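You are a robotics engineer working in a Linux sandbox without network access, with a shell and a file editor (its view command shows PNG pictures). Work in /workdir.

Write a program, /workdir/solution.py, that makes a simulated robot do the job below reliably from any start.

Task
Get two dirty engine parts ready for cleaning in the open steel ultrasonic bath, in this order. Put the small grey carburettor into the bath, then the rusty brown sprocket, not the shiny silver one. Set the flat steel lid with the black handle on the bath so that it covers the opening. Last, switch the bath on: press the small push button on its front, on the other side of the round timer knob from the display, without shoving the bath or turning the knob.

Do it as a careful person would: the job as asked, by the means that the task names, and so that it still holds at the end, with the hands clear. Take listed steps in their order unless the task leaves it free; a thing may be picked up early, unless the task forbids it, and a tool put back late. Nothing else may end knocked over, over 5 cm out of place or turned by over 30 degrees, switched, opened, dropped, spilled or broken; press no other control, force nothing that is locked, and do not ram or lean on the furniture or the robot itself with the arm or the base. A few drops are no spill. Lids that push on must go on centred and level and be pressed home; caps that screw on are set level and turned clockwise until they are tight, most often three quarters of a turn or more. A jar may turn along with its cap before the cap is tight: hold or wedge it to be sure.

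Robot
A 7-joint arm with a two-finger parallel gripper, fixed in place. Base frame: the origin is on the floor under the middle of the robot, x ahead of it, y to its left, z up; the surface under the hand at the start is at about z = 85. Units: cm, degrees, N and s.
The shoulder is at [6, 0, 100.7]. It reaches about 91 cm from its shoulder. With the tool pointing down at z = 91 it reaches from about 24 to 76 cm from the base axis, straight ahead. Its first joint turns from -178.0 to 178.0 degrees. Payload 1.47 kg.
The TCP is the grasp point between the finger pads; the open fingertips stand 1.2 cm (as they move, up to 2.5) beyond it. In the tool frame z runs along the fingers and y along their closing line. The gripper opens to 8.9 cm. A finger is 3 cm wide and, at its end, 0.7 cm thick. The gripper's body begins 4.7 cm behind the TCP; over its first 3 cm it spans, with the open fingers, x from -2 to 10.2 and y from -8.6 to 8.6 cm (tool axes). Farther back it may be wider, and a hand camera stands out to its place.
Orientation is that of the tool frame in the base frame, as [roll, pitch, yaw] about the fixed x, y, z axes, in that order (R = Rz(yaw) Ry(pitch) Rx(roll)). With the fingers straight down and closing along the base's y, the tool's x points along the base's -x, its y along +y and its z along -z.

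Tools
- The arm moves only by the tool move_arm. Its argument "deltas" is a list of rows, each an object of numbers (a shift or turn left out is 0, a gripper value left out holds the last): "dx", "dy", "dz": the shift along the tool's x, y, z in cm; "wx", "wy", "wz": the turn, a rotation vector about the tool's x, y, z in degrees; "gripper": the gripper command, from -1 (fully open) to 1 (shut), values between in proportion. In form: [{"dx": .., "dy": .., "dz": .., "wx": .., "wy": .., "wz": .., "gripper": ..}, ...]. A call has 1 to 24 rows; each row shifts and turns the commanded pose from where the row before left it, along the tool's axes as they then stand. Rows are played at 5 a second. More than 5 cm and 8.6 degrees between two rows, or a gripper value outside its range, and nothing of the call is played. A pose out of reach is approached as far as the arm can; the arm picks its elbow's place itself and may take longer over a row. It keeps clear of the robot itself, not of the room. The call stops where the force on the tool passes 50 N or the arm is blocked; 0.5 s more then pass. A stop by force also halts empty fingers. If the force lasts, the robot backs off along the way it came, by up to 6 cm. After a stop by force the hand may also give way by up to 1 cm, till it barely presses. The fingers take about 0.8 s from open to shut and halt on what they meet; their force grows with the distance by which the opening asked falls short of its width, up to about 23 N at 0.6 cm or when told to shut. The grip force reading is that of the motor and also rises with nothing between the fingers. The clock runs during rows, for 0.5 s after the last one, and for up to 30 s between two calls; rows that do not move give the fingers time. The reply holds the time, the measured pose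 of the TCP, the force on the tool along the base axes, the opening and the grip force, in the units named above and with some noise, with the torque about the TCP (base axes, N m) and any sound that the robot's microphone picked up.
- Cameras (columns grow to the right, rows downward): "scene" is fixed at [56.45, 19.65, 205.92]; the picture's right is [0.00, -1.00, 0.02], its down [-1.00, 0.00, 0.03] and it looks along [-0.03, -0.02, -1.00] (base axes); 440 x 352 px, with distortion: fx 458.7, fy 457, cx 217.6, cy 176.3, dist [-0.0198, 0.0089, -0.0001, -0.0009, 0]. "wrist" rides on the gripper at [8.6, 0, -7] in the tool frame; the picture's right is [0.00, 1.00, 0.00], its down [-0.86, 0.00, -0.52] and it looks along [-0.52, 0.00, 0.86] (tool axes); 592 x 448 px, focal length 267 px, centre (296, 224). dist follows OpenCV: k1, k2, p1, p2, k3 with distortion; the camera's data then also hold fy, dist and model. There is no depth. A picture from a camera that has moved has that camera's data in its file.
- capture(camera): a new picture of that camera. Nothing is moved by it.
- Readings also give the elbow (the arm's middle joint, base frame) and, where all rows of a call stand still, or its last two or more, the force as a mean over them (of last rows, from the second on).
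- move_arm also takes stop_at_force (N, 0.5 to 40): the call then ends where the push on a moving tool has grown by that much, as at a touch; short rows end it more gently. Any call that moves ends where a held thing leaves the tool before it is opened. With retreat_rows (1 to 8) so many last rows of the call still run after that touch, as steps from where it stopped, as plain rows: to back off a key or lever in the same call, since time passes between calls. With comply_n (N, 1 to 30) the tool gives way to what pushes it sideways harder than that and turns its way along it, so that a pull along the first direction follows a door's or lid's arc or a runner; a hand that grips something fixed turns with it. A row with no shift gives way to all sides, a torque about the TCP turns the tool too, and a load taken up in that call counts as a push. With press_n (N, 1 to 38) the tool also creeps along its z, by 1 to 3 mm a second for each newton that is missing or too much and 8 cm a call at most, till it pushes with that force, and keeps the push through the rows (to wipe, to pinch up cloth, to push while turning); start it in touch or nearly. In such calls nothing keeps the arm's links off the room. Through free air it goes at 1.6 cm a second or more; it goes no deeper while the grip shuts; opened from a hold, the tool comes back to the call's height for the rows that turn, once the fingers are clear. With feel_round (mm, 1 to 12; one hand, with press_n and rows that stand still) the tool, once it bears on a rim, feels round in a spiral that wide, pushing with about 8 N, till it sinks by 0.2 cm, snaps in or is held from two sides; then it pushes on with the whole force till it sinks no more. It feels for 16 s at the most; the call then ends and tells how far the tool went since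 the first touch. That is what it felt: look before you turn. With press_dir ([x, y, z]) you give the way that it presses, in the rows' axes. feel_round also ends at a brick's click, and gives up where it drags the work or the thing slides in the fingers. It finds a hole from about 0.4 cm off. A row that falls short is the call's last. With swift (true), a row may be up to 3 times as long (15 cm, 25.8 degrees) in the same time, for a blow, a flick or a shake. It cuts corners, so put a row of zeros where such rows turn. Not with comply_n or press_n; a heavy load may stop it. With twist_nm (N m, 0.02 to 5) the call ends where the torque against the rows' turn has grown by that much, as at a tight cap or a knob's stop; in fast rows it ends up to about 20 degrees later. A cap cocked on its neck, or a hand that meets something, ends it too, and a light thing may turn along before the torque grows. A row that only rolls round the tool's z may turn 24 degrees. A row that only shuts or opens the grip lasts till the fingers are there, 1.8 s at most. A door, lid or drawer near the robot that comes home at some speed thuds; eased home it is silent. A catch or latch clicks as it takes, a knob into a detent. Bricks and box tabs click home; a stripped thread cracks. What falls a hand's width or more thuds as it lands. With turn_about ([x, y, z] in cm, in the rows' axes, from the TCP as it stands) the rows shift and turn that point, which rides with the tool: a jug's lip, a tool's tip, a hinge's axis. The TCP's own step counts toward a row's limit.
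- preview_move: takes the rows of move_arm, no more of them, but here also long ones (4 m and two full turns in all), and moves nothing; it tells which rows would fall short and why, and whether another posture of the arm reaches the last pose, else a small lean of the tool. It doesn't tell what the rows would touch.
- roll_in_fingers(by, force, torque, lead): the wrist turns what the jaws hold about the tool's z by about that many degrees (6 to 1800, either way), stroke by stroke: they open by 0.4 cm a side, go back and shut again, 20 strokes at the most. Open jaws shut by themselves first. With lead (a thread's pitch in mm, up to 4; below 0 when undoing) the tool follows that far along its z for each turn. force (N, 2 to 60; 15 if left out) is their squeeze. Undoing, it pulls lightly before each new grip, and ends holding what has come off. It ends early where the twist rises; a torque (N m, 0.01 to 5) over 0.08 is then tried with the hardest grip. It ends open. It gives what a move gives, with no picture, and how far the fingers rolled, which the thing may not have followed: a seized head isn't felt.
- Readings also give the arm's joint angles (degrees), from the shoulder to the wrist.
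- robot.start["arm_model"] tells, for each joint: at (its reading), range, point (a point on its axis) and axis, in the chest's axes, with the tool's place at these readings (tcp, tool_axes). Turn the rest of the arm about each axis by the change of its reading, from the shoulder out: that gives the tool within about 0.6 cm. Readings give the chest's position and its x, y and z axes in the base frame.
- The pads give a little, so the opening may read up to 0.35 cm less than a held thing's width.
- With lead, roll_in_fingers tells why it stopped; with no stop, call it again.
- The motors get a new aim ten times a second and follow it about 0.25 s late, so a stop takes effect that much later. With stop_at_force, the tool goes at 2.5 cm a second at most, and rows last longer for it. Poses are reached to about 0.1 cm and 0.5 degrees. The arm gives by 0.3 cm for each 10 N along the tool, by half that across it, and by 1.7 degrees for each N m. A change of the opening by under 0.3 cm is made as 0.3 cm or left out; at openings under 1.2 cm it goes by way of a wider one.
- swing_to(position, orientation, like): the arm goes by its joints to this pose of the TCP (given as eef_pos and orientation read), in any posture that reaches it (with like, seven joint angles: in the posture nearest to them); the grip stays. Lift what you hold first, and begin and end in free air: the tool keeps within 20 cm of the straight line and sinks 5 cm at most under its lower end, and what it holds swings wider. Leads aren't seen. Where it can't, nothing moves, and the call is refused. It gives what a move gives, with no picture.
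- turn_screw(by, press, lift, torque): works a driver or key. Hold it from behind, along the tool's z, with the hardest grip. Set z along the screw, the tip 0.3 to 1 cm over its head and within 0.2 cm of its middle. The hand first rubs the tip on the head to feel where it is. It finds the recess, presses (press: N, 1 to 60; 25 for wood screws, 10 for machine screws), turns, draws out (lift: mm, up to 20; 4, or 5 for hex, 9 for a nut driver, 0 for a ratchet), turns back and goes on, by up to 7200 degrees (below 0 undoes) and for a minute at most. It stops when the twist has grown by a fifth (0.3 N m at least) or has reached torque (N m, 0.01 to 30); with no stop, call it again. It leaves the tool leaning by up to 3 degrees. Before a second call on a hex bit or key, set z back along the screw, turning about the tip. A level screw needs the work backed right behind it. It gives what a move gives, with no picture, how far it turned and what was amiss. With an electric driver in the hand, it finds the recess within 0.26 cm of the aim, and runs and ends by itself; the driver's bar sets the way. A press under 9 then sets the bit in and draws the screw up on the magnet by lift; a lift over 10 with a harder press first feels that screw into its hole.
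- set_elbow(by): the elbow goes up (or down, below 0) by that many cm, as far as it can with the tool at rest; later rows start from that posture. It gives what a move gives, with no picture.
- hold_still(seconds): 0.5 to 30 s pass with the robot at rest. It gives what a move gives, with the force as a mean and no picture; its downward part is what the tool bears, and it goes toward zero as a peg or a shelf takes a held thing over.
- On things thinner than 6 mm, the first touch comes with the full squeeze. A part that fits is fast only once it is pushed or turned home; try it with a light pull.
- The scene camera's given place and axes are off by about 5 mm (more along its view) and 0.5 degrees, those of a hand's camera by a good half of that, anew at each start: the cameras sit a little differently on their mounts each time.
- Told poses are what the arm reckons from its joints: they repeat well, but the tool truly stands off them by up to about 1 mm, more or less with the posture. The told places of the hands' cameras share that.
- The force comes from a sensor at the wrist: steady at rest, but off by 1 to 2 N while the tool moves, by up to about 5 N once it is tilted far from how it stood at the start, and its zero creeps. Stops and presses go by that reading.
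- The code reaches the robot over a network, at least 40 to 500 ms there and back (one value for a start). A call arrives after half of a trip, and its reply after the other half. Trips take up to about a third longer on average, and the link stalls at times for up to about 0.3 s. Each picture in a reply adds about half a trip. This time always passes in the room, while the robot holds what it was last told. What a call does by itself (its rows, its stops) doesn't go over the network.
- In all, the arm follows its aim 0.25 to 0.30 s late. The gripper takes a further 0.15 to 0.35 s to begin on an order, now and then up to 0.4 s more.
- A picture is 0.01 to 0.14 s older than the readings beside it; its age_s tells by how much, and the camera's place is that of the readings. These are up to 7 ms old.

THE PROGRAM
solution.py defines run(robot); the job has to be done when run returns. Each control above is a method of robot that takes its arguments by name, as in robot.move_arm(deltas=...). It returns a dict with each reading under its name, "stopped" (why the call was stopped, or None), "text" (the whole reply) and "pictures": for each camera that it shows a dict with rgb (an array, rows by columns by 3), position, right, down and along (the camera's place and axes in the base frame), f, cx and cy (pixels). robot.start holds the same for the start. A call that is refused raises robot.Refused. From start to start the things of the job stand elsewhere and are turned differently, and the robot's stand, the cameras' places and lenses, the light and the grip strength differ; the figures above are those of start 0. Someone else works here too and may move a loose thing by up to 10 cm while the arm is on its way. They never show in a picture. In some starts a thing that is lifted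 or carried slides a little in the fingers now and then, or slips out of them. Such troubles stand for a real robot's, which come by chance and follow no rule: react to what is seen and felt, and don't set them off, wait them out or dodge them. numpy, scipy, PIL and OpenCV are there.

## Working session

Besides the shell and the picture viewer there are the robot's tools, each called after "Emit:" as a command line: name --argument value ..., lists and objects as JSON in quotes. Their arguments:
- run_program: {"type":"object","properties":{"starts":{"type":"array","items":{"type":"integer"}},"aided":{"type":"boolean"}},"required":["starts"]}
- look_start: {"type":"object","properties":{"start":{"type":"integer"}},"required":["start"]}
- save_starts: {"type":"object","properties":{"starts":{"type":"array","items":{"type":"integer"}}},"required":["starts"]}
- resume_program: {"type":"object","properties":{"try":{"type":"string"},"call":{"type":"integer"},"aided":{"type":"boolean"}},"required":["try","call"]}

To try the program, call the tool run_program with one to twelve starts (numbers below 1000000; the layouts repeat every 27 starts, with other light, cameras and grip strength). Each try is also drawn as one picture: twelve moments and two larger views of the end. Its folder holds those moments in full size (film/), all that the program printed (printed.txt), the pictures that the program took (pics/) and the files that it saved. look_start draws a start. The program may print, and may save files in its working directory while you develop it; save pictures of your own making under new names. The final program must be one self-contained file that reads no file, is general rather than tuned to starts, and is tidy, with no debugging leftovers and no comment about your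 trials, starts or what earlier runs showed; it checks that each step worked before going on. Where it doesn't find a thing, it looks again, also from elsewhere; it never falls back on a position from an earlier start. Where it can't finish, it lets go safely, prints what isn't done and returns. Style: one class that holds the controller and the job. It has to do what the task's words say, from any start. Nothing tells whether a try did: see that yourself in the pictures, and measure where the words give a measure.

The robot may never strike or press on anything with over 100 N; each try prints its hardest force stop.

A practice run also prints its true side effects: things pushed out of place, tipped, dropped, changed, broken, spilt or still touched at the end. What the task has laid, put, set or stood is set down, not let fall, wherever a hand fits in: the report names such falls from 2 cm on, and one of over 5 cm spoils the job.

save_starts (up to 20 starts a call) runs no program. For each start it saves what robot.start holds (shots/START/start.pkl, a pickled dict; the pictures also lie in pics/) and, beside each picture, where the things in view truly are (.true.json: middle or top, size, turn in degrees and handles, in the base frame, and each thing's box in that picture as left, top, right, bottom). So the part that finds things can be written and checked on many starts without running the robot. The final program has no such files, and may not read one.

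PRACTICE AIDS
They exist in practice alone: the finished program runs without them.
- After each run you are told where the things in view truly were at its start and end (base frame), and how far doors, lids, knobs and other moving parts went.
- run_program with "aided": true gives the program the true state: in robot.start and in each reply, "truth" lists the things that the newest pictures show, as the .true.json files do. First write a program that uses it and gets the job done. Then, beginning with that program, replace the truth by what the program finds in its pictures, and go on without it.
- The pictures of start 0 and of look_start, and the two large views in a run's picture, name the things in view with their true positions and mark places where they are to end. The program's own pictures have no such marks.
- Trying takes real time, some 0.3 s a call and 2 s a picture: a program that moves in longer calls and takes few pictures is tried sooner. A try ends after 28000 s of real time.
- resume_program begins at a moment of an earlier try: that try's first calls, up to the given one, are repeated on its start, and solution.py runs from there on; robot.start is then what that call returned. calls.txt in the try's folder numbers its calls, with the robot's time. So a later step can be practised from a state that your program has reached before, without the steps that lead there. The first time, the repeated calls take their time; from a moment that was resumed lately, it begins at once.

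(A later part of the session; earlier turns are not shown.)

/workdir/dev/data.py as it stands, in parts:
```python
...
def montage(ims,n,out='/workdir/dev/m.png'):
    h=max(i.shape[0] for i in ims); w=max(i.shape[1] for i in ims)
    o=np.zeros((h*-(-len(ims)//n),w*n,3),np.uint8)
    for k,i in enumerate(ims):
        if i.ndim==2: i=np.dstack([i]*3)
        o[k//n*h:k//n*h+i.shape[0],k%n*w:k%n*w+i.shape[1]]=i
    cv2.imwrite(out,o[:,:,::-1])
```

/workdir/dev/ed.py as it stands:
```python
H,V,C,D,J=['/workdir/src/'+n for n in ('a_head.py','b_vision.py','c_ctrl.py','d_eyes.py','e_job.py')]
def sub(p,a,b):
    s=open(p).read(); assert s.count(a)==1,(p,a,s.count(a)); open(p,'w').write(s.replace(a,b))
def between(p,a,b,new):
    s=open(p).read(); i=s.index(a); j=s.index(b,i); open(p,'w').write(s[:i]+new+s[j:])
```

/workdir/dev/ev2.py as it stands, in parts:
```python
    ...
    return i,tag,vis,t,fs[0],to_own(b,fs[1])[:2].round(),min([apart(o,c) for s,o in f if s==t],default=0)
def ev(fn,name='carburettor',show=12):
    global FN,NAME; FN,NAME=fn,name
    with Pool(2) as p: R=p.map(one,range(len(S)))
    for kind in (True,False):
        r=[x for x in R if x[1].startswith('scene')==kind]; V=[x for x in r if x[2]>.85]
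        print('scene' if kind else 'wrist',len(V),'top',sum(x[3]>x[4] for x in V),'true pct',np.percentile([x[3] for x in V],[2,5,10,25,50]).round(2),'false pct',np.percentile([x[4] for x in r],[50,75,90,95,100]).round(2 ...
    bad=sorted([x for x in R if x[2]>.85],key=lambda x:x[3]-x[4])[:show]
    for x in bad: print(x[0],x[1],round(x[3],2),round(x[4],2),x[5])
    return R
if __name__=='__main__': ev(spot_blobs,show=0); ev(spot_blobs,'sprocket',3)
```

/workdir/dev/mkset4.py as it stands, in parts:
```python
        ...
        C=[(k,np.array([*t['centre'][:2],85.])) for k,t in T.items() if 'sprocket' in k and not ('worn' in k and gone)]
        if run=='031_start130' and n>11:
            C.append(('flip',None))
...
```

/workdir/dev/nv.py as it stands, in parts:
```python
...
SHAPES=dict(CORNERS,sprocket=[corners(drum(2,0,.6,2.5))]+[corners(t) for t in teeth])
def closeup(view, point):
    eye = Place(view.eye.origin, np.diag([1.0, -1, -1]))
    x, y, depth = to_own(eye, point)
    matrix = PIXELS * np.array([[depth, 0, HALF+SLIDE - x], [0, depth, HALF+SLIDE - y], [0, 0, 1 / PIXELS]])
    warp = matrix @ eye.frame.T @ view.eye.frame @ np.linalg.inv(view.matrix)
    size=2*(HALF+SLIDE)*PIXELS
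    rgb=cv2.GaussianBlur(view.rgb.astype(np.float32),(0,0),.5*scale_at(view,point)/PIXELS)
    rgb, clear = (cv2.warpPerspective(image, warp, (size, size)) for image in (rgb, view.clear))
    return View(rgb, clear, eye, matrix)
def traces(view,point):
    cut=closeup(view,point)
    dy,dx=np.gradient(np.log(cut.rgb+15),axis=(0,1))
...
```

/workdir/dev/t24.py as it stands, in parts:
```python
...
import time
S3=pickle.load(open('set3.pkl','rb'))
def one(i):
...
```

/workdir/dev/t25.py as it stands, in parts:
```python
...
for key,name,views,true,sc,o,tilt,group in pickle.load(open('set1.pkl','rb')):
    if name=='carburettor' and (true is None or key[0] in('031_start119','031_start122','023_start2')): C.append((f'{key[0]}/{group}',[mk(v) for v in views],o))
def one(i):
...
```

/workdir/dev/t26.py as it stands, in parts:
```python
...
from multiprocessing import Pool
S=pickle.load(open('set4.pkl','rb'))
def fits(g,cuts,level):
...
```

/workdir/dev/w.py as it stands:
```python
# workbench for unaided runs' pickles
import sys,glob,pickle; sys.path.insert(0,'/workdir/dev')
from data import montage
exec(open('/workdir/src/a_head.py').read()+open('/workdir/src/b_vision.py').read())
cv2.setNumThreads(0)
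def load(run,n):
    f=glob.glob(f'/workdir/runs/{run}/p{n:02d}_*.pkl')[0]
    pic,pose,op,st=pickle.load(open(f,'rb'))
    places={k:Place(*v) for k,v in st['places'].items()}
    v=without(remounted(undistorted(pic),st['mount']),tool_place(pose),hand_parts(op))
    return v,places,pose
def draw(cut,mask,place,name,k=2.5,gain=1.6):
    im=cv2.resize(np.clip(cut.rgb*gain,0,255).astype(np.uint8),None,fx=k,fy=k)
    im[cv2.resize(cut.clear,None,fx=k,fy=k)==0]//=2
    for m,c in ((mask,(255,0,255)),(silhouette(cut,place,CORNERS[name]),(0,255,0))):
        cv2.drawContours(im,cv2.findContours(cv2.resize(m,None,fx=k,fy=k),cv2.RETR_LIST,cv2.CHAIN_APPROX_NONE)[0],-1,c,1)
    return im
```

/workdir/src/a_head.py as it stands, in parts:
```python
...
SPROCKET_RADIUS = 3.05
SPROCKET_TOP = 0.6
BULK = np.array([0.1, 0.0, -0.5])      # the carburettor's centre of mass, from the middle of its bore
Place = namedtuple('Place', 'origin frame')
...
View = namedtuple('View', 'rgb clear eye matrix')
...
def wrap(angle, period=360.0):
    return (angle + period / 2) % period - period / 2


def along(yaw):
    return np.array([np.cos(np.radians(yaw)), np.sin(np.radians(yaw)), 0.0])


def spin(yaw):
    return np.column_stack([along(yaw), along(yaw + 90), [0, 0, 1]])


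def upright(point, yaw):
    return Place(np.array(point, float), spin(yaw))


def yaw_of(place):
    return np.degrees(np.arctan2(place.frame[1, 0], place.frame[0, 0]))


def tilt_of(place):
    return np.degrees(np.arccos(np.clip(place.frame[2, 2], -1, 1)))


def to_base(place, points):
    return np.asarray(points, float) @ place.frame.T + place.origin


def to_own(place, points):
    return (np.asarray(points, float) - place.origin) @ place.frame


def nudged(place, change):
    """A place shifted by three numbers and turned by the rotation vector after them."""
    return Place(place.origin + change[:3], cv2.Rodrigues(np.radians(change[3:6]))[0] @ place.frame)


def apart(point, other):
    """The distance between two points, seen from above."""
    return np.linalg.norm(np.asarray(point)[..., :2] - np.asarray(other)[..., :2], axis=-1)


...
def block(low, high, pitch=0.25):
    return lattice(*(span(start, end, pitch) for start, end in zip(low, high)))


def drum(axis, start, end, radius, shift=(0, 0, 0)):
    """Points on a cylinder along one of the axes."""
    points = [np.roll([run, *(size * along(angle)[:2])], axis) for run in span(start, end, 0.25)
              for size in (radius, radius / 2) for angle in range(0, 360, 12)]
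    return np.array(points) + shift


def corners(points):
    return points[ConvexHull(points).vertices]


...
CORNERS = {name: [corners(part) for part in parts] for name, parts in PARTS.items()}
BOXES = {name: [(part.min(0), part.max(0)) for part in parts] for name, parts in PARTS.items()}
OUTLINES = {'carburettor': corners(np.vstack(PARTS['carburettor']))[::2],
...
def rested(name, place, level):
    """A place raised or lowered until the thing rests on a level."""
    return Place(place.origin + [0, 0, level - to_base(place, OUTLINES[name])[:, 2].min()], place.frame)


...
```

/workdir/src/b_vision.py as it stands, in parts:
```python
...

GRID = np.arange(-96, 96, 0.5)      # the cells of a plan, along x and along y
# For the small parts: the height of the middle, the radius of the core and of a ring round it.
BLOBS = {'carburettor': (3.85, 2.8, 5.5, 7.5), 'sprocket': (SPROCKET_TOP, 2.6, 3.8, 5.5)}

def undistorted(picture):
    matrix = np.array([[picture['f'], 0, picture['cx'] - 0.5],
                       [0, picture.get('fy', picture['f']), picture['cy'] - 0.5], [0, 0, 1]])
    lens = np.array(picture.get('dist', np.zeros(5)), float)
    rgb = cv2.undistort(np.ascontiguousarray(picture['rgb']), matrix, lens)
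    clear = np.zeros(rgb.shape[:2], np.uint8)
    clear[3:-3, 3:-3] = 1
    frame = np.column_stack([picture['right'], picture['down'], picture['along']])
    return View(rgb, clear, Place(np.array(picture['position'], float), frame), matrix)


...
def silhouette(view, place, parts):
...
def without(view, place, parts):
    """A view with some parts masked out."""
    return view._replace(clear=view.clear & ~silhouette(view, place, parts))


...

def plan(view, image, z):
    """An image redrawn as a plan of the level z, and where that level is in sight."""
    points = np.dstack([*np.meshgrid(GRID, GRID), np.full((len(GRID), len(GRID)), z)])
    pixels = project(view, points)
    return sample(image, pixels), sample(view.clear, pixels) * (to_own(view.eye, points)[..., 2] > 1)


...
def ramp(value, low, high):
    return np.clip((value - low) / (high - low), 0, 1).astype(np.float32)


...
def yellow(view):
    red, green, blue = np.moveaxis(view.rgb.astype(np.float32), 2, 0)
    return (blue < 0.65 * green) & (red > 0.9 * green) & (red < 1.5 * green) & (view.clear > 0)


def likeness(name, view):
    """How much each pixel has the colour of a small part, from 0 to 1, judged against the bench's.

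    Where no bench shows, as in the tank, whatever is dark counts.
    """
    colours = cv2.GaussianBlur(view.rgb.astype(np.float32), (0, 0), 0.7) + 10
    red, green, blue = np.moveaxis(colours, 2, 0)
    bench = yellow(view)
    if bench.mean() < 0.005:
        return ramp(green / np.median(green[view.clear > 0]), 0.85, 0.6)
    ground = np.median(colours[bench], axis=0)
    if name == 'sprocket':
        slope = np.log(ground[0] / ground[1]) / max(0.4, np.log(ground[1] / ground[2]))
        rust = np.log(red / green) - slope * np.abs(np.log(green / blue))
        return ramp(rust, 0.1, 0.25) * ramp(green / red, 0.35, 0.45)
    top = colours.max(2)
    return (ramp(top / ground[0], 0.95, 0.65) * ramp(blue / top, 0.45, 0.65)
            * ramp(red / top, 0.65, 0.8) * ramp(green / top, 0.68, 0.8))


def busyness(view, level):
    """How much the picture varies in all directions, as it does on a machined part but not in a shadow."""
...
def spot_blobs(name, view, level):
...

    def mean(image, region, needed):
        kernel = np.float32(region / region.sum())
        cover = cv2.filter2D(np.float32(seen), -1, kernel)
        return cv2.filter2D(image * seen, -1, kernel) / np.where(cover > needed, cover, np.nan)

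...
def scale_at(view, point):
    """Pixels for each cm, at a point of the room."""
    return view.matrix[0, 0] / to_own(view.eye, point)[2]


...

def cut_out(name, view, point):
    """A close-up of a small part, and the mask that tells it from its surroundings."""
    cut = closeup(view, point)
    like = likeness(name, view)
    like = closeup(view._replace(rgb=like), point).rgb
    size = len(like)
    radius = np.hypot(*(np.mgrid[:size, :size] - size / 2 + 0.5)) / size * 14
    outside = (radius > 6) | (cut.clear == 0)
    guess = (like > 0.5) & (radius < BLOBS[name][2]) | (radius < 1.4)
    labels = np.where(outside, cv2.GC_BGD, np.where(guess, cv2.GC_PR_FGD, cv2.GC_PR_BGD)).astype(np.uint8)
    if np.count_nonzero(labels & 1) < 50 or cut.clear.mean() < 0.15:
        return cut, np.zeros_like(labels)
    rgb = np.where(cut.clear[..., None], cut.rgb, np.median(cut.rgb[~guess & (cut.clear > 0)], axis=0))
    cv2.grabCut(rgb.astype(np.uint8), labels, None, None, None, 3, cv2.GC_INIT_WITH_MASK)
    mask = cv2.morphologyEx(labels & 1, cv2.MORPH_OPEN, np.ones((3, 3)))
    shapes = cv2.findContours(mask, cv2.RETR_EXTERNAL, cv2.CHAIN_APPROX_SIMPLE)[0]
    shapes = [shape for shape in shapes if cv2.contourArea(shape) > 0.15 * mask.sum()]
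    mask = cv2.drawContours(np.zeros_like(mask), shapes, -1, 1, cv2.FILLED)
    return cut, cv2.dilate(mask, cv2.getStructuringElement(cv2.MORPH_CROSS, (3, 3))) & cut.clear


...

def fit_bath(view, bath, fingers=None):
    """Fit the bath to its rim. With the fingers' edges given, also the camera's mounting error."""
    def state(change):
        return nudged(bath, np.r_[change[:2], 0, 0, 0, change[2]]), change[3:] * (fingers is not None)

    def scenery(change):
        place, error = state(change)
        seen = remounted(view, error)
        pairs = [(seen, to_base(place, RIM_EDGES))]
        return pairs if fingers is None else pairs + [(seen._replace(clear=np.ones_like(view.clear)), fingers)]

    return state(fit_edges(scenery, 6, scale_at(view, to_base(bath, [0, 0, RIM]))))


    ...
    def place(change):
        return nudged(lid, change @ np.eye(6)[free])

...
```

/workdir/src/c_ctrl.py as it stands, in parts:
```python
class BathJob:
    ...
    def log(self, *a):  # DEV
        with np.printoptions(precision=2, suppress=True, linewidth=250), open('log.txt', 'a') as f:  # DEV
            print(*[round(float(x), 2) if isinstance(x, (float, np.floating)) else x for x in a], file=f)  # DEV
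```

View /workdir/dev/m.png

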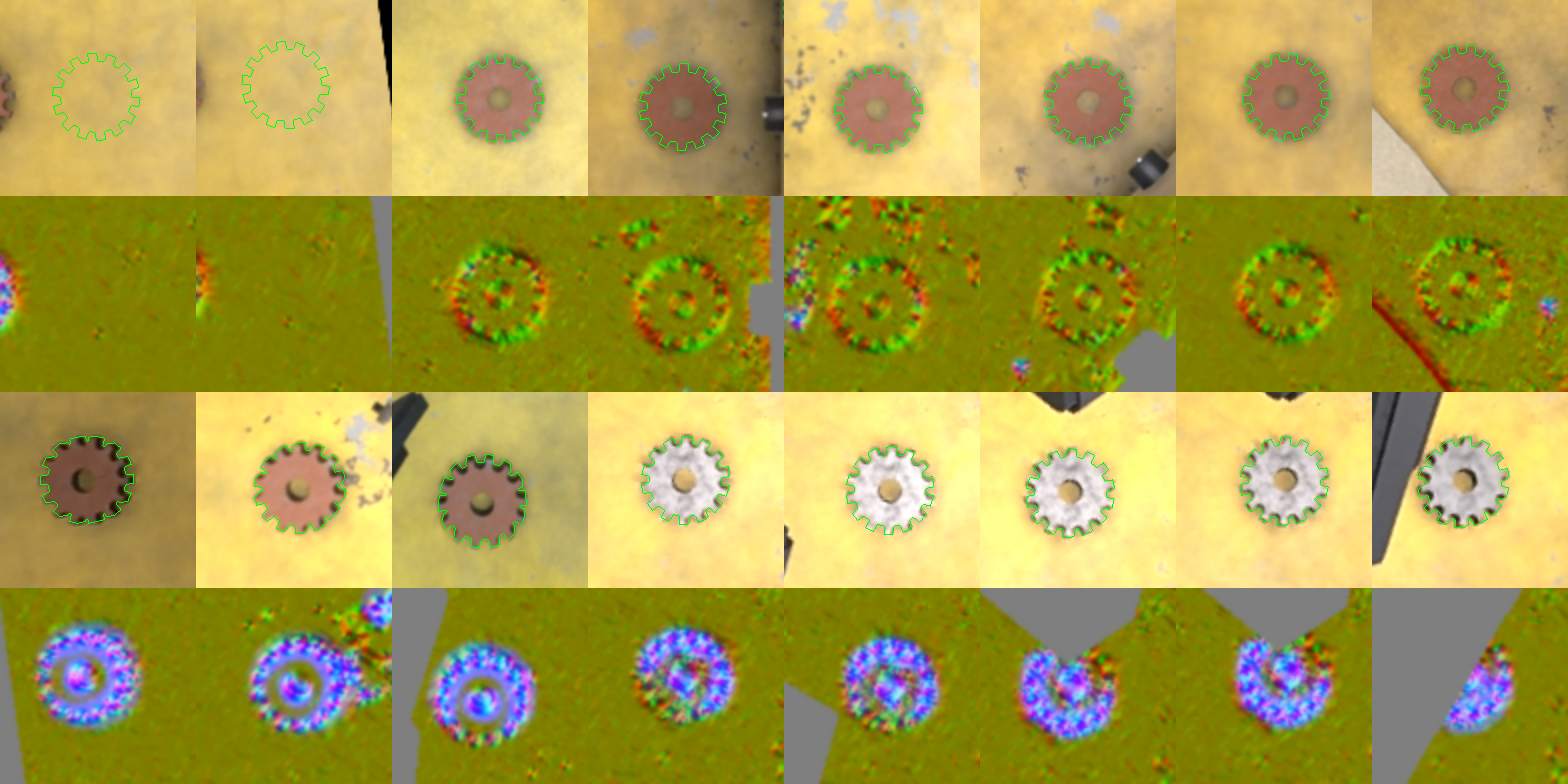

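```bash
cd /workdir; cp -r src src_old/before_edgefit; cd dev; python3 - <<'E'
from ed import *
between(V,'def closeup(','def plan(','''def closeup(view, point):
    """A view redrawn as if its camera looked straight down, and cut to a square round a point."""
    eye = Place(view.eye.origin, np.diag([1.0, -1, -1]))
    x, y, depth = to_own(eye, point)
    matrix = PIXELS * np.array([[depth, 0, CLOSEUP / 2 - x], [0, depth, CLOSEUP / 2 - y], [0, 0, 1 / PIXELS]])
    warp = matrix @ eye.frame.T @ view.eye.frame @ np.linalg.inv(view.matrix)
    rgb = cv2.GaussianBlur(view.rgb.astype(np.float32), (0, 0), 0.5 * max(scale_at(view, point), 1) / PIXELS)
    return View(*(cv2.warpPerspective(image, warp, (CLOSEUP * PIXELS,) * 2) for image in (rgb, view.clear)), eye, matrix)


''')
between(V,'# For the small parts:','def undistorted','''PIXELS = 7                          # a close-up's pixels to the cm
CLOSEUP = 18                        # its width
SLIDE = 2                           # how far a shape is slid over it, each way
# For each look of the small parts: the height of the middle, the radius of the core and of a ring round it.
BLOBS = {'carburettor': (3.85, 2.8, 5.5, 7.5), 'sprocket': (SPROCKET_TOP, 2.6, 3.8, 5.5)}


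''')
between(V,'def likeness(','    def mean(image','''def busyness(view, scale):
    """How much the picture varies in all directions, as it does on a machined part but not in a shadow."""
    grey = cv2.GaussianBlur(np.log(view.rgb.mean(2) + 15), (0, 0), 0.2 * scale)
    dy, dx = np.gradient(grey * scale) * cv2.erode(view.clear, np.ones((5, 5)))
    xx, yy, xy = (cv2.GaussianBlur(product, (0, 0), 0.45 * scale) for product in (dx * dx, dy * dy, dx * dy))
    return ramp(np.sqrt(np.abs((xx + yy) / 2 - np.hypot((xx - yy) / 2, xy))), 0.08, 0.2)


def likeness(name, view, level, flipped=False):
    """How much each pixel looks like a small part on a level, from 0 to 1, judged against the bench's colour.

    Where no bench shows, as in the tank, whatever is dark counts. The sprocket's underside is bare grey.
    """
    colours = cv2.GaussianBlur(view.rgb.astype(np.float32), (0, 0), 0.7) + 10
    red, green, blue = np.moveaxis(colours, 2, 0)
    bench = yellow(view)
    if bench.mean() < 0.005:
        like = ramp(green / np.median(green[view.clear > 0]), 0.85, 0.6)
    else:
        ground, top = np.median(colours[bench], axis=0), colours.max(2)
        slope = np.log(ground[0] / ground[1]) / max(0.4, np.log(ground[1] / ground[2]))
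        rust = ramp(np.log(red / green) - slope * np.abs(np.log(green / blue)), 0.1, 0.25)
        grey = ramp(blue / top, 0.45, 0.65) * ramp(red / top, 0.65, 0.8) * ramp(green / top, 0.68, 0.8) * (1 - rust)
        if name == 'sprocket':
            like = np.maximum(rust * ramp(green / red, 0.35, 0.45), flipped * grey * ramp(top / ground[0], 1.25, 1.05))
        else:
            like = grey * ramp(top / ground[0], 0.95, 0.65)
    scale = view.matrix[0, 0] / max(5, view.eye.origin[2] - level - BLOBS[name][0])
    like = cv2.morphologyEx(like, cv2.MORPH_CLOSE, np.ones((1 + 2 * round(CL * scale),) * 2))
    return like * busyness(view, scale) if name == 'carburettor' else like


def spot_blobs(name, view, level, flipped=False):
    """Where a small part may lie on a level, as (score, place): its likeness within, the bench round it."""
    height, core, near, far = BLOBS[name]
    layers = np.dstack([likeness(name, view, level, flipped), yellow(view)]).astype(np.float32)
    layers, seen = plan(view, cv2.GaussianBlur(layers, (0, 0), 0.6), level + height)
    like, bench = cv2.split(layers)

''')
between(V,'def cut_out(','def fit_bath','''def traces(name, view, point, level, flipped=False):
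    """A close-up with three layers of evidence for a small part.

    Two hold the direction of the edges, as the cosine and sine of its double; the third holds the likeness.
    """
    cut = closeup(view._replace(rgb=np.dstack([view.rgb, likeness(name, view, level, flipped)])), point)
    dy, dx = np.gradient(np.log(cut.rgb[..., :3] + 15), axis=(0, 1))
    edges = np.mean((dx + 1j * dy) ** 2, axis=2)
    edges /= np.abs(edges) + 0.035 ** 2
    clear = cv2.erode(cut.clear, np.ones((5, 5)))
    layers = np.dstack([edges.real, edges.imag, 2 * cut.rgb[..., 3] - 1]) * clear[..., None]
    return cut._replace(rgb=cv2.GaussianBlur(layers.astype(np.float32), (0, 0), 0.7), clear=clear)


def match(name, place, cuts):
    """Slide a part's silhouettes over the traces of it; gives the best (score, place)."""
    margin = SLIDE * PIXELS
    inner = np.s_[margin:-margin, margin:-margin]
    stencils, length = [], 0
    for cut in cuts:
        mask = silhouette(cut, place, SHAPES[name])[inner].astype(np.float32)
        dy, dx = np.gradient(cv2.GaussianBlur(mask, (5, 5), 0.8))
        steepness = np.hypot(dx, dy) + 1e-6
        length += np.sum(steepness * cut.clear[inner])
        stencils.append(cv2.merge([(dx * dx - dy * dy) / steepness, 2 * dx * dy / steepness, mask]))
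    length = max(length, 10 * PIXELS * len(cuts))
    weights = np.float32([1 / length, 1 / length, 0.35 / (33 * PIXELS ** 2 * len(cuts))])
    scores = sum(cv2.matchTemplate(cut.rgb, stencil * weights, cv2.TM_CCORR) for cut, stencil in zip(cuts, stencils))
    _, score, _, (column, row) = cv2.minMaxLoc(scores)
    return score, Place(place.origin + np.array([column - margin, margin - row, 0]) / PIXELS, place.frame)


def score_of(sighting):
    return sighting[0]


def refine(name, fit, cuts, level, ways):
    """Turn a part on a level about some of the room's axes for as long as its match grows."""
    turns = np.eye(6)[3:][ways]
    for size in (10, 5, 2.5):
        for _ in range(6):
            former = fit
            for turn in np.vstack([turns, -turns]):
                fit = max(fit, match(name, rested(name, nudged(fit[1], size * turn), level), cuts), key=score_of)
            if fit is former:
                break
    return fit


def fit_part(name, point, cuts, level):
    """A small part's best (score, place) near a point: upright, unless the carburettor clearly lies at rest."""
    def at_rest(place):
        return to_base(place, BULK)[2] < level + 4.0

    def best_of(frames, count, ways):
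        places = filter(at_rest, (rested(name, Place(point - frame @ BULK, frame), level) for frame in frames))
        fits = sorted((match(name, place, cuts) for place in places), key=score_of)[-count:]
        return max((refine(name, fit, cuts, level, ways) for fit in fits), key=lambda fit: fit[0] - 1 + at_rest(fit[1]))

    standing = best_of([spin(yaw) for yaw in range(0, 360, 10)], 2, [2])
    if name == 'sprocket' or standing[0] > SURE:
        return standing
    lying = best_of(Rotation.random(1500, random_state=0).as_matrix(), 10, [0, 1, 2])
    return lying if lying[0] > standing[0] + 0.06 and tilt_of(lying[1]) > 35 else standing


''')
sub(V,'GRID = np.arange','CL = 0.8\nSURE = 0.68\nGRID = np.arange')
sub(H,"BOXES = {name","""SHAPES = dict(CORNERS, sprocket=CORNERS_OF_TEETH)
BOXES = {name""".replace('CORNERS_OF_TEETH',"""[corners(drum(2, 0, SPROCKET_TOP, 2.5))] + [
    block((2.3, -0.3, 0), (SPROCKET_RADIUS, 0.3, SPROCKET_TOP), 1) @ spin(360 * tooth / 14) for tooth in range(14)]"""))
E
cat > e5.py <<'E'
import w,sys,time
from w import *
from multiprocessing import Pool
def mk(t): v=View(*t); return v._replace(eye=Place(*v.eye))
def draw2(view,g,places,name,k=2):
    cut=closeup(view,g)
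    im=cv2.resize(np.clip(cut.rgb*1.5,0,255).astype(np.uint8),None,fx=k,fy=k)
    big=cut._replace(matrix=np.array([[k,0,(k-1)/2],[0,k,(k-1)/2],[0,0,1]])@cut.matrix,clear=np.ones(im.shape[:2],np.uint8))
    for p,c in zip(places,((0,255,0),(255,0,255))):
        cv2.drawContours(im,cv2.findContours(silhouette(big,p,SHAPES[name]),cv2.RETR_LIST,cv2.CHAIN_APPROX_NONE)[0],-1,c,1)
    return im[2*k*PIXELS:-2*k*PIXELS,2*k*PIXELS:-2*k*PIXELS]
def lay(c): return cv2.resize(((c.rgb[14:-14,14:-14]+1)*127).astype(np.uint8),None,fx=2,fy=2)
PC=[0,2,5,10,25,50,75,90,95,98,100]
def pm(f,n):
    with Pool(2) as p: return p.map(f,range(n))
S3=pickle.load(open('set3.pkl','rb')); S4=pickle.load(open('set4.pkl','rb'))
def one3(i):
    cv2.setNumThreads(1); w.SURE=-1
    tag,v,p=S3[i]; p=Place(*p); g=p.origin+along(i*77)*1.0; v=mk(v)
    cuts=[traces('carburettor',v,g,85)]
    s,q=fit_part('carburettor',g,cuts,85)
    return tag,s,apart(q.origin,p.origin),abs(wrap(yaw_of(q)-yaw_of(p))),draw2(v,g,[q,p],'carburettor'),lay(cuts[0])
def one4(i):
    cv2.setNumThreads(1)
    tag,k,v,c,vis=S4[i]; g=c+along(i*77)*.8; v=mk(v)
    cuts=[traces('sprocket',v,g,85,k=='flip')]
    s,q=fit_part('sprocket',g,cuts,85)
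    return tag+k[:4],s,apart(q.origin,c),vis,draw2(v,g,[q],'sprocket'),lay(cuts[0])
def rep(R):
    for k in (1,2,3): print(np.percentile([r[k] for r in R],PC).round(2))
    R.sort(key=lambda r:r[1]); print([(r[0],round(r[1],2),round(float(r[2]),2),round(float(r[3]),1)) for r in R[:8]])
    return [r[4] for r in R[:8]]+[r[5] for r in R[:8]]
if __name__=='__main__':
    w.CL=float(sys.argv[1])
    montage(rep(pm(one3,len(S3)))+rep(pm(one4,len(S4))),8)
E
time python3 e5.py 0.8; cat > t27.py <<'E'
from ev2 import *
import w
for w.CL in (.5,.8,1.2):
    print(w.CL); ev(spot_blobs,show=3)
ev(spot_blobs,'sprocket',3)
E
python3 t27.py
```

```text
[0.42 0.59 0.61 0.62 0.66 0.7  0.79 0.84 0.88 0.89 0.89]
[0.01 0.02 0.03 0.04 0.08 0.1  0.17 0.22 0.34 0.42 0.73]
[ 0.    0.    0.    0.    0.5   0.5   1.62  2.75  4.12 10.9  16.  ]
[('014_9/p05_carb_around', 0.42, 0.73, 15.0), ('031_start119/9', 0.58, 0.13, 0.5), ('014_12/p11_carb_around', 0.59, 0.37, 6.0), ('024_start6/2', 0.6, 0.19, 2.0), ('031_start119/8', 0.6, 0.03, 0.5), ('010_14/p02_carburettor_look', 0.61, 0.17, 1.0), ('024_start11/2', 0.61, 0.07, 0.5), ('010_20/p02_carburettor_look', 0.62, 0.6, 0.0)]
[-0.28  0.41  0.45  0.47  0.52  0.56  0.59  0.61  0.62  0.66  0.68]
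[0.01 0.02 0.03 0.06 0.08 0.13 0.19 0.24 0.29 0.31 1.01]
[0.58 0.67 0.67 0.92 1.   1.   1.   1.   1.   1.   1.  ]
[('025_start1/18/look_from_findworn', -0.28, 1.01, 1.0), ('025_start1/17/look_from_findworn', -0.28, 0.9, 1.0), ('031_start129/8/look_from_findworn', 0.4, 0.02, 1.0), ('023_start2/10/look_from_close_inworn', 0.41, 0.07, 1.0), ('031_start126/2/look_from_findworn', 0.43, 0.19, 0.7), ('025_start10/6/look_from_check_bathworn', 0.44, 0.1, 1.0), ('024_start1/12/look_from_close_inworn', 0.45, 0.16, 0.7), ('031_start125/8/look_from_findworn', 0.45, 0.05, 1.0)]
0.5
scene 99 top 99 true pct [0.44 0.49 0.56 0.69 0.76] false pct [0.08 0.22 0.3  0.32 0.43] err [0.9 1.9]
wrist 91 top 89 true pct [0.44 0.59 0.66 0.76 0.82] false pct [0.16 0.21 0.32 0.37 0.84] err [0.6 1.4]
232 031_start128/17 0 0.8 [-26. -11.]
230 031_start128/15 0 0.45 [-24. -13.]
51 scene51 0.45 0.3 [-68. -36.]
0.8
scene 99 top 99 true pct [0.49 0.54 0.57 0.71 0.79] false pct [0.16 0.22 0.3  0.33 0.43] err [0.9 1.8]
wrist 91 top 89 true pct [0.49 0.66 0.73 0.8  0.85] false pct [0.23 0.34 0.42 0.47 0.85] err [0.6 1.4]
232 031_start128/17 0 0.82 [-26. -11.]
230 031_start128/15 0 0.55 [-24. -13.]
133 014_10/p01_park 0.71 0.59 [  5. -27.]
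1.2
scene 99 top 99 true pct [0.51 0.55 0.6  0.72 0.8 ] false pct [0.16 0.22 0.29 0.32 0.42] err [0.9 1.8]
wrist 91 top 88 true pct [0.5  0.67 0.75 0.81 0.85] false pct [0.33 0.47 0.56 0.6  0.83] err [0.6 1.4]
232 031_start128/17 0 0.82 [-26. -11.]
230 031_start128/15 0 0.62 [-24. -13.]
133 014_10/p01_park 0.71 0.72 [  5. -27.]
scene 98 top 98 true pct [0.59 0.62 0.64 0.78 0.84] false pct [0.19 0.24 0.34 0.37 0.41] err [0.9 1.7]
wrist 86 top 86 true pct [0.72 0.75 0.78 0.92 0.94] false pct [0.08 0.23 0.33 0.39 0.47] err [0.2 0.5]
18 scene18 0.61 0.37 [-59. -20.]
76 scene76 0.5 0.19 [ 65. -23.]
5 scene5 0.52 0.18 [ 68. -25.]
real	0m37.262s
user	1m8.722s
sys	0m3.162s
```

View /workdir/dev/m.png

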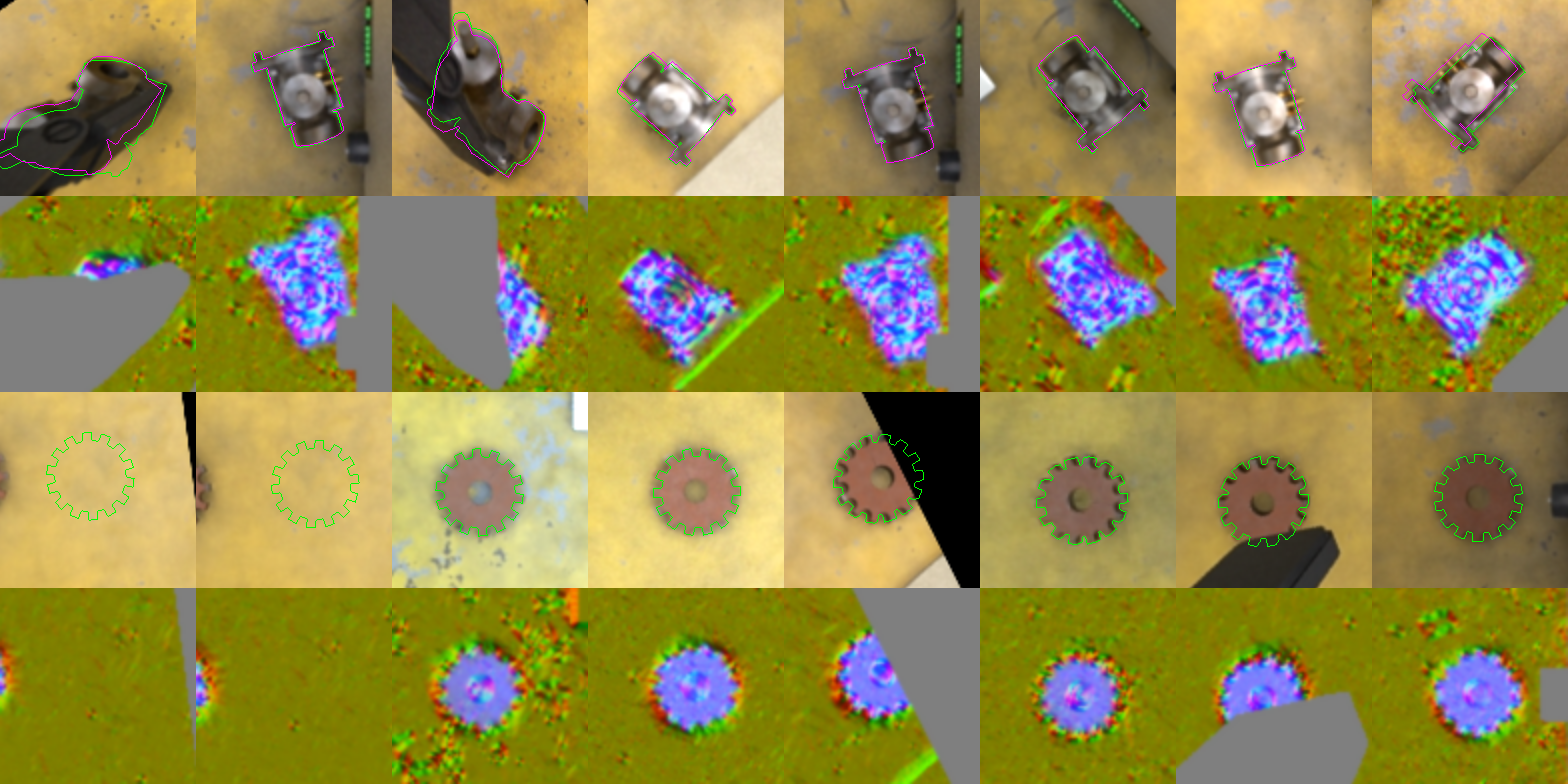

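```bash
cd /workdir/dev; sed -i 's/^CL = 0.8/CL = 0.5/' ../src/b_vision.py; cat > e6.py <<'E'
from e5 import *
import re
from data import items
# all candidates in search pictures, seen from near
C=[]
for run,ns in (('031_start122',range(1,24)),('031_start125',range(1,20)),('031_start128',range(1,18)),('031_start130',range(1,40)),('025_start1',range(1,19)),('024_start11',range(1,12)),('031_start124',range(1,16))):
    for n in ns:
        try: v,pl,pose=load(run,n)
        except IndexError: continue
        if 'bath' in pl: C.append((f'{run[4:]}/{n}',without(v,pl['bath'],CORNERS['bath'])))
def one(i):
    cv2.setNumThreads(1); tag,v=C[i]; out=[]
    for name in ('sprocket','carburettor'):
        for s,p in spot_blobs(name,v,85,True):
            g=p.origin
            if s>.25 and scale_at(v,g)>5.5 and apart(g,v.eye.origin)<.9*(v.eye.origin[2]-85):
                cuts=[traces(name,v,g,85,True)]; w.SURE=-1
                f,q=fit_part(name,g,cuts,85); out.append((name,tag,s,f,g,draw2(v,g,[q],name)))
    return out
R=sum(pm(one,len(C)),[])
ims=[]
for name in ('sprocket','carburettor'):
    X=sorted([r for r in R if r[0]==name],key=lambda r:-r[3]); seen=[]; Y=[]
    for r in X:
        if not any(r[1].split('/')[0]==t and apart(r[4],g)<3 for t,g in seen): seen.append((r[1].split('/')[0],r[4])); Y.append(r)
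    for r in Y[:24]:
        im=r[5][::1,::1].copy(); cv2.putText(im,'%s %.2f %.2f'%(r[1][5:],r[2],r[3]),(2,14),0,.5,(0,0,255),2); ims.append(cv2.resize(im,(160,160)))
    while len(ims)%8: ims.append(ims[0]*0)
montage(ims,8)
E
time python3 e6.py
```

```text
real	1m6.886s
user	2m1.281s
sys	0m5.824s
```

View /workdir/dev/m.png

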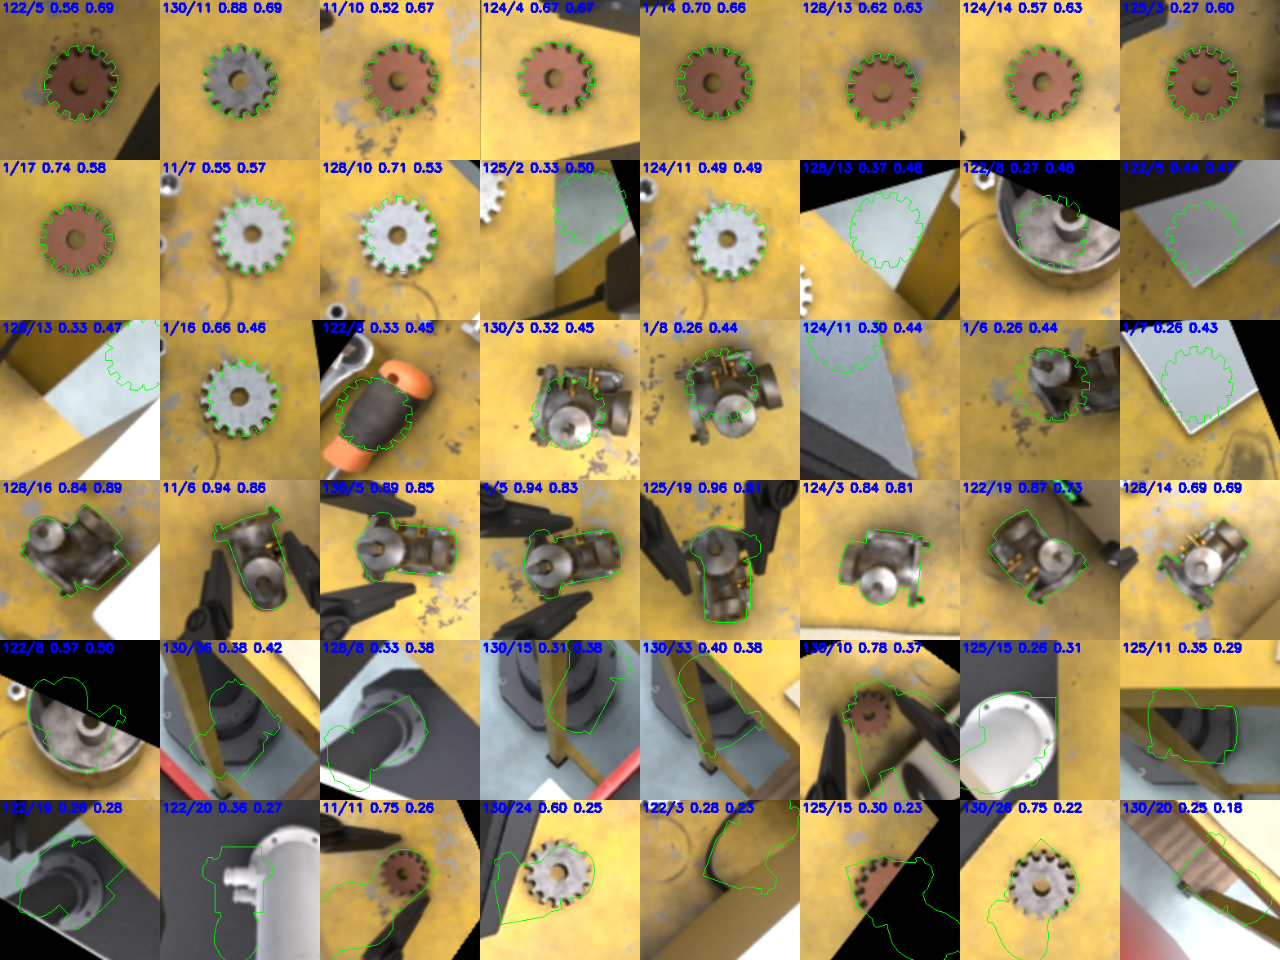

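```bash
cd /workdir/dev; python3 - <<'E'
from ed import *
sub(V,"""        stencils.append(cv2.merge([(dx * dx - dy * dy) / steepness, 2 * dx * dy / steepness, mask]))""",
"""        filling = 2 * mask - cv2.dilate(mask, cv2.getStructuringElement(cv2.MORPH_ELLIPSE, (15, 15)))
        stencils.append(cv2.merge([(dx * dx - dy * dy) / steepness, 2 * dx * dy / steepness, filling]))""")
sub(V,"0.35 / (33 * PIXELS ** 2 * len(cuts))","0.007 / PIXELS ** 2 / len(cuts)")
E
cat > e7.py <<'E'
from e5 import *
def gear(n,r,root,h=.6,wd=.3): return [corners(drum(2,0,h,root))]+[block((root-.2,-wd,0),(r,wd,h),1)@spin(360*k/n) for k in range(n)]
for run,n in (('024_start11',7),('031_start128',10),('031_start124',11),('025_start1',16),('031_start130',11),('031_start130',12)):
    v,pl,_=load(run,n); v=without(v,pl['bath'],CORNERS['bath'])
    for s,p in spot_blobs('sprocket',v,85,True):
        if s>.45 and scale_at(v,p.origin)>5.5 and ('130' in run or to_own(pl['bath'],p.origin)[1]>-5):
            cuts=[traces('sprocket',v,p.origin,85,True)]; out=[]
            for n_ in (14,15,16):
                for r,root in ((3.05,2.5),(3.15,2.6),(3.3,2.75),(3.45,2.9)):
                    w.SHAPES['x']=gear(n_,r,root)
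                    out.append((round(max(match('x',upright(p.origin,y),cuts)[0] for y in range(0,26,3)),2),n_,r))
            print(run,n,to_own(pl['bath'],p.origin).round(),out[0],sorted(out)[::-1][:4])
E
python3 e7.py; python3 e5.py .5; python3 e6.py
```

```text
024_start11 7 [-33.   9.   0.] (0.5, 14, 3.05) [(0.67, 15, 3.45), (0.65, 15, 3.3), (0.6, 16, 3.45), (0.54, 15, 3.15)]
031_start128 10 [-33.  10.   0.] (0.45, 14, 3.05) [(0.63, 15, 3.3), (0.61, 15, 3.45), (0.57, 16, 3.45), (0.51, 15, 3.15)]
031_start124 11 [-33.   9.   0.] (0.43, 14, 3.05) [(0.61, 15, 3.3), (0.6, 15, 3.45), (0.54, 16, 3.45), (0.49, 15, 3.15)]
025_start1 16 [-33.  10.   0.] (0.4, 14, 3.05) [(0.58, 15, 3.45), (0.58, 15, 3.3), (0.5, 16, 3.45), (0.45, 16, 3.3)]
031_start130 11 [ 20. -28.   0.] (0.2, 14, 3.05) [(0.23, 16, 3.05), (0.22, 16, 3.15), (0.22, 15, 3.05), (0.21, 16, 3.3)]
031_start130 11 [  2. -28.   0.] (0.65, 14, 3.05) [(0.7, 14, 3.15), (0.65, 14, 3.05), (0.63, 14, 3.3), (0.59, 15, 3.3)]
031_start130 12 [  3. -28.   0.] (0.66, 14, 3.05) [(0.67, 14, 3.15), (0.66, 14, 3.05), (0.6, 14, 3.3), (0.58, 15, 3.3)]
031_start130 12 [ -4. -37.   0.] (0.2, 14, 3.05) [(0.23, 14, 3.45), (0.23, 14, 3.3), (0.22, 14, 3.15), (0.21, 15, 3.45)]
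[0.5  0.53 0.6  0.62 0.65 0.72 0.79 0.83 0.84 0.86 0.87]
[0.01 0.02 0.03 0.05 0.08 0.11 0.17 0.23 0.34 0.42 2.29]
[ 0.    0.    0.    0.    0.5   1.    2.    2.75  4.62 11.8  75.  ]
[('031_start119/9', 0.5, 0.13, 0.5), ('031_start119/8', 0.52, 0.03, 0.5), ('014_9/p05_carb_around', 0.53, 2.29, 75.0), ('010_20/p02_carburettor_look', 0.54, 0.6, 0.0), ('010_14/p02_carburettor_look', 0.59, 0.17, 1.0), ('024_start11/2', 0.6, 0.07, 0.5), ('031_start119/2', 0.6, 0.09, 0.5), ('014_12/p11_carb_around', 0.61, 0.37, 6.0)]
[0.01 0.46 0.5  0.53 0.58 0.63 0.67 0.69 0.7  0.71 0.72]
[0.01 0.02 0.03 0.06 0.09 0.13 0.19 0.25 0.29 0.31 1.01]
[0.58 0.67 0.67 0.92 1.   1.   1.   1.   1.   1.   1.  ]
[('025_start1/17/look_from_findworn', 0.01, 0.95, 1.0), ('025_start1/18/look_from_findworn', 0.01, 1.01, 1.0), ('031_start126/2/look_from_findworn', 0.46, 0.19, 0.7), ('031_start130/22/look_from_cluesflip', 0.46, 0.18, 1.0), ('031_start130/24/look_from_cluesflip', 0.47, 0.16, 0.6), ('031_start130/13/look_from_cluesflip', 0.48, 0.18, 0.9), ('023_start2/10/look_from_close_inworn', 0.49, 0.07, 1.0), ('031_start130/30/look_from_cluesflip', 0.5, 0.25, 0.9)]
```

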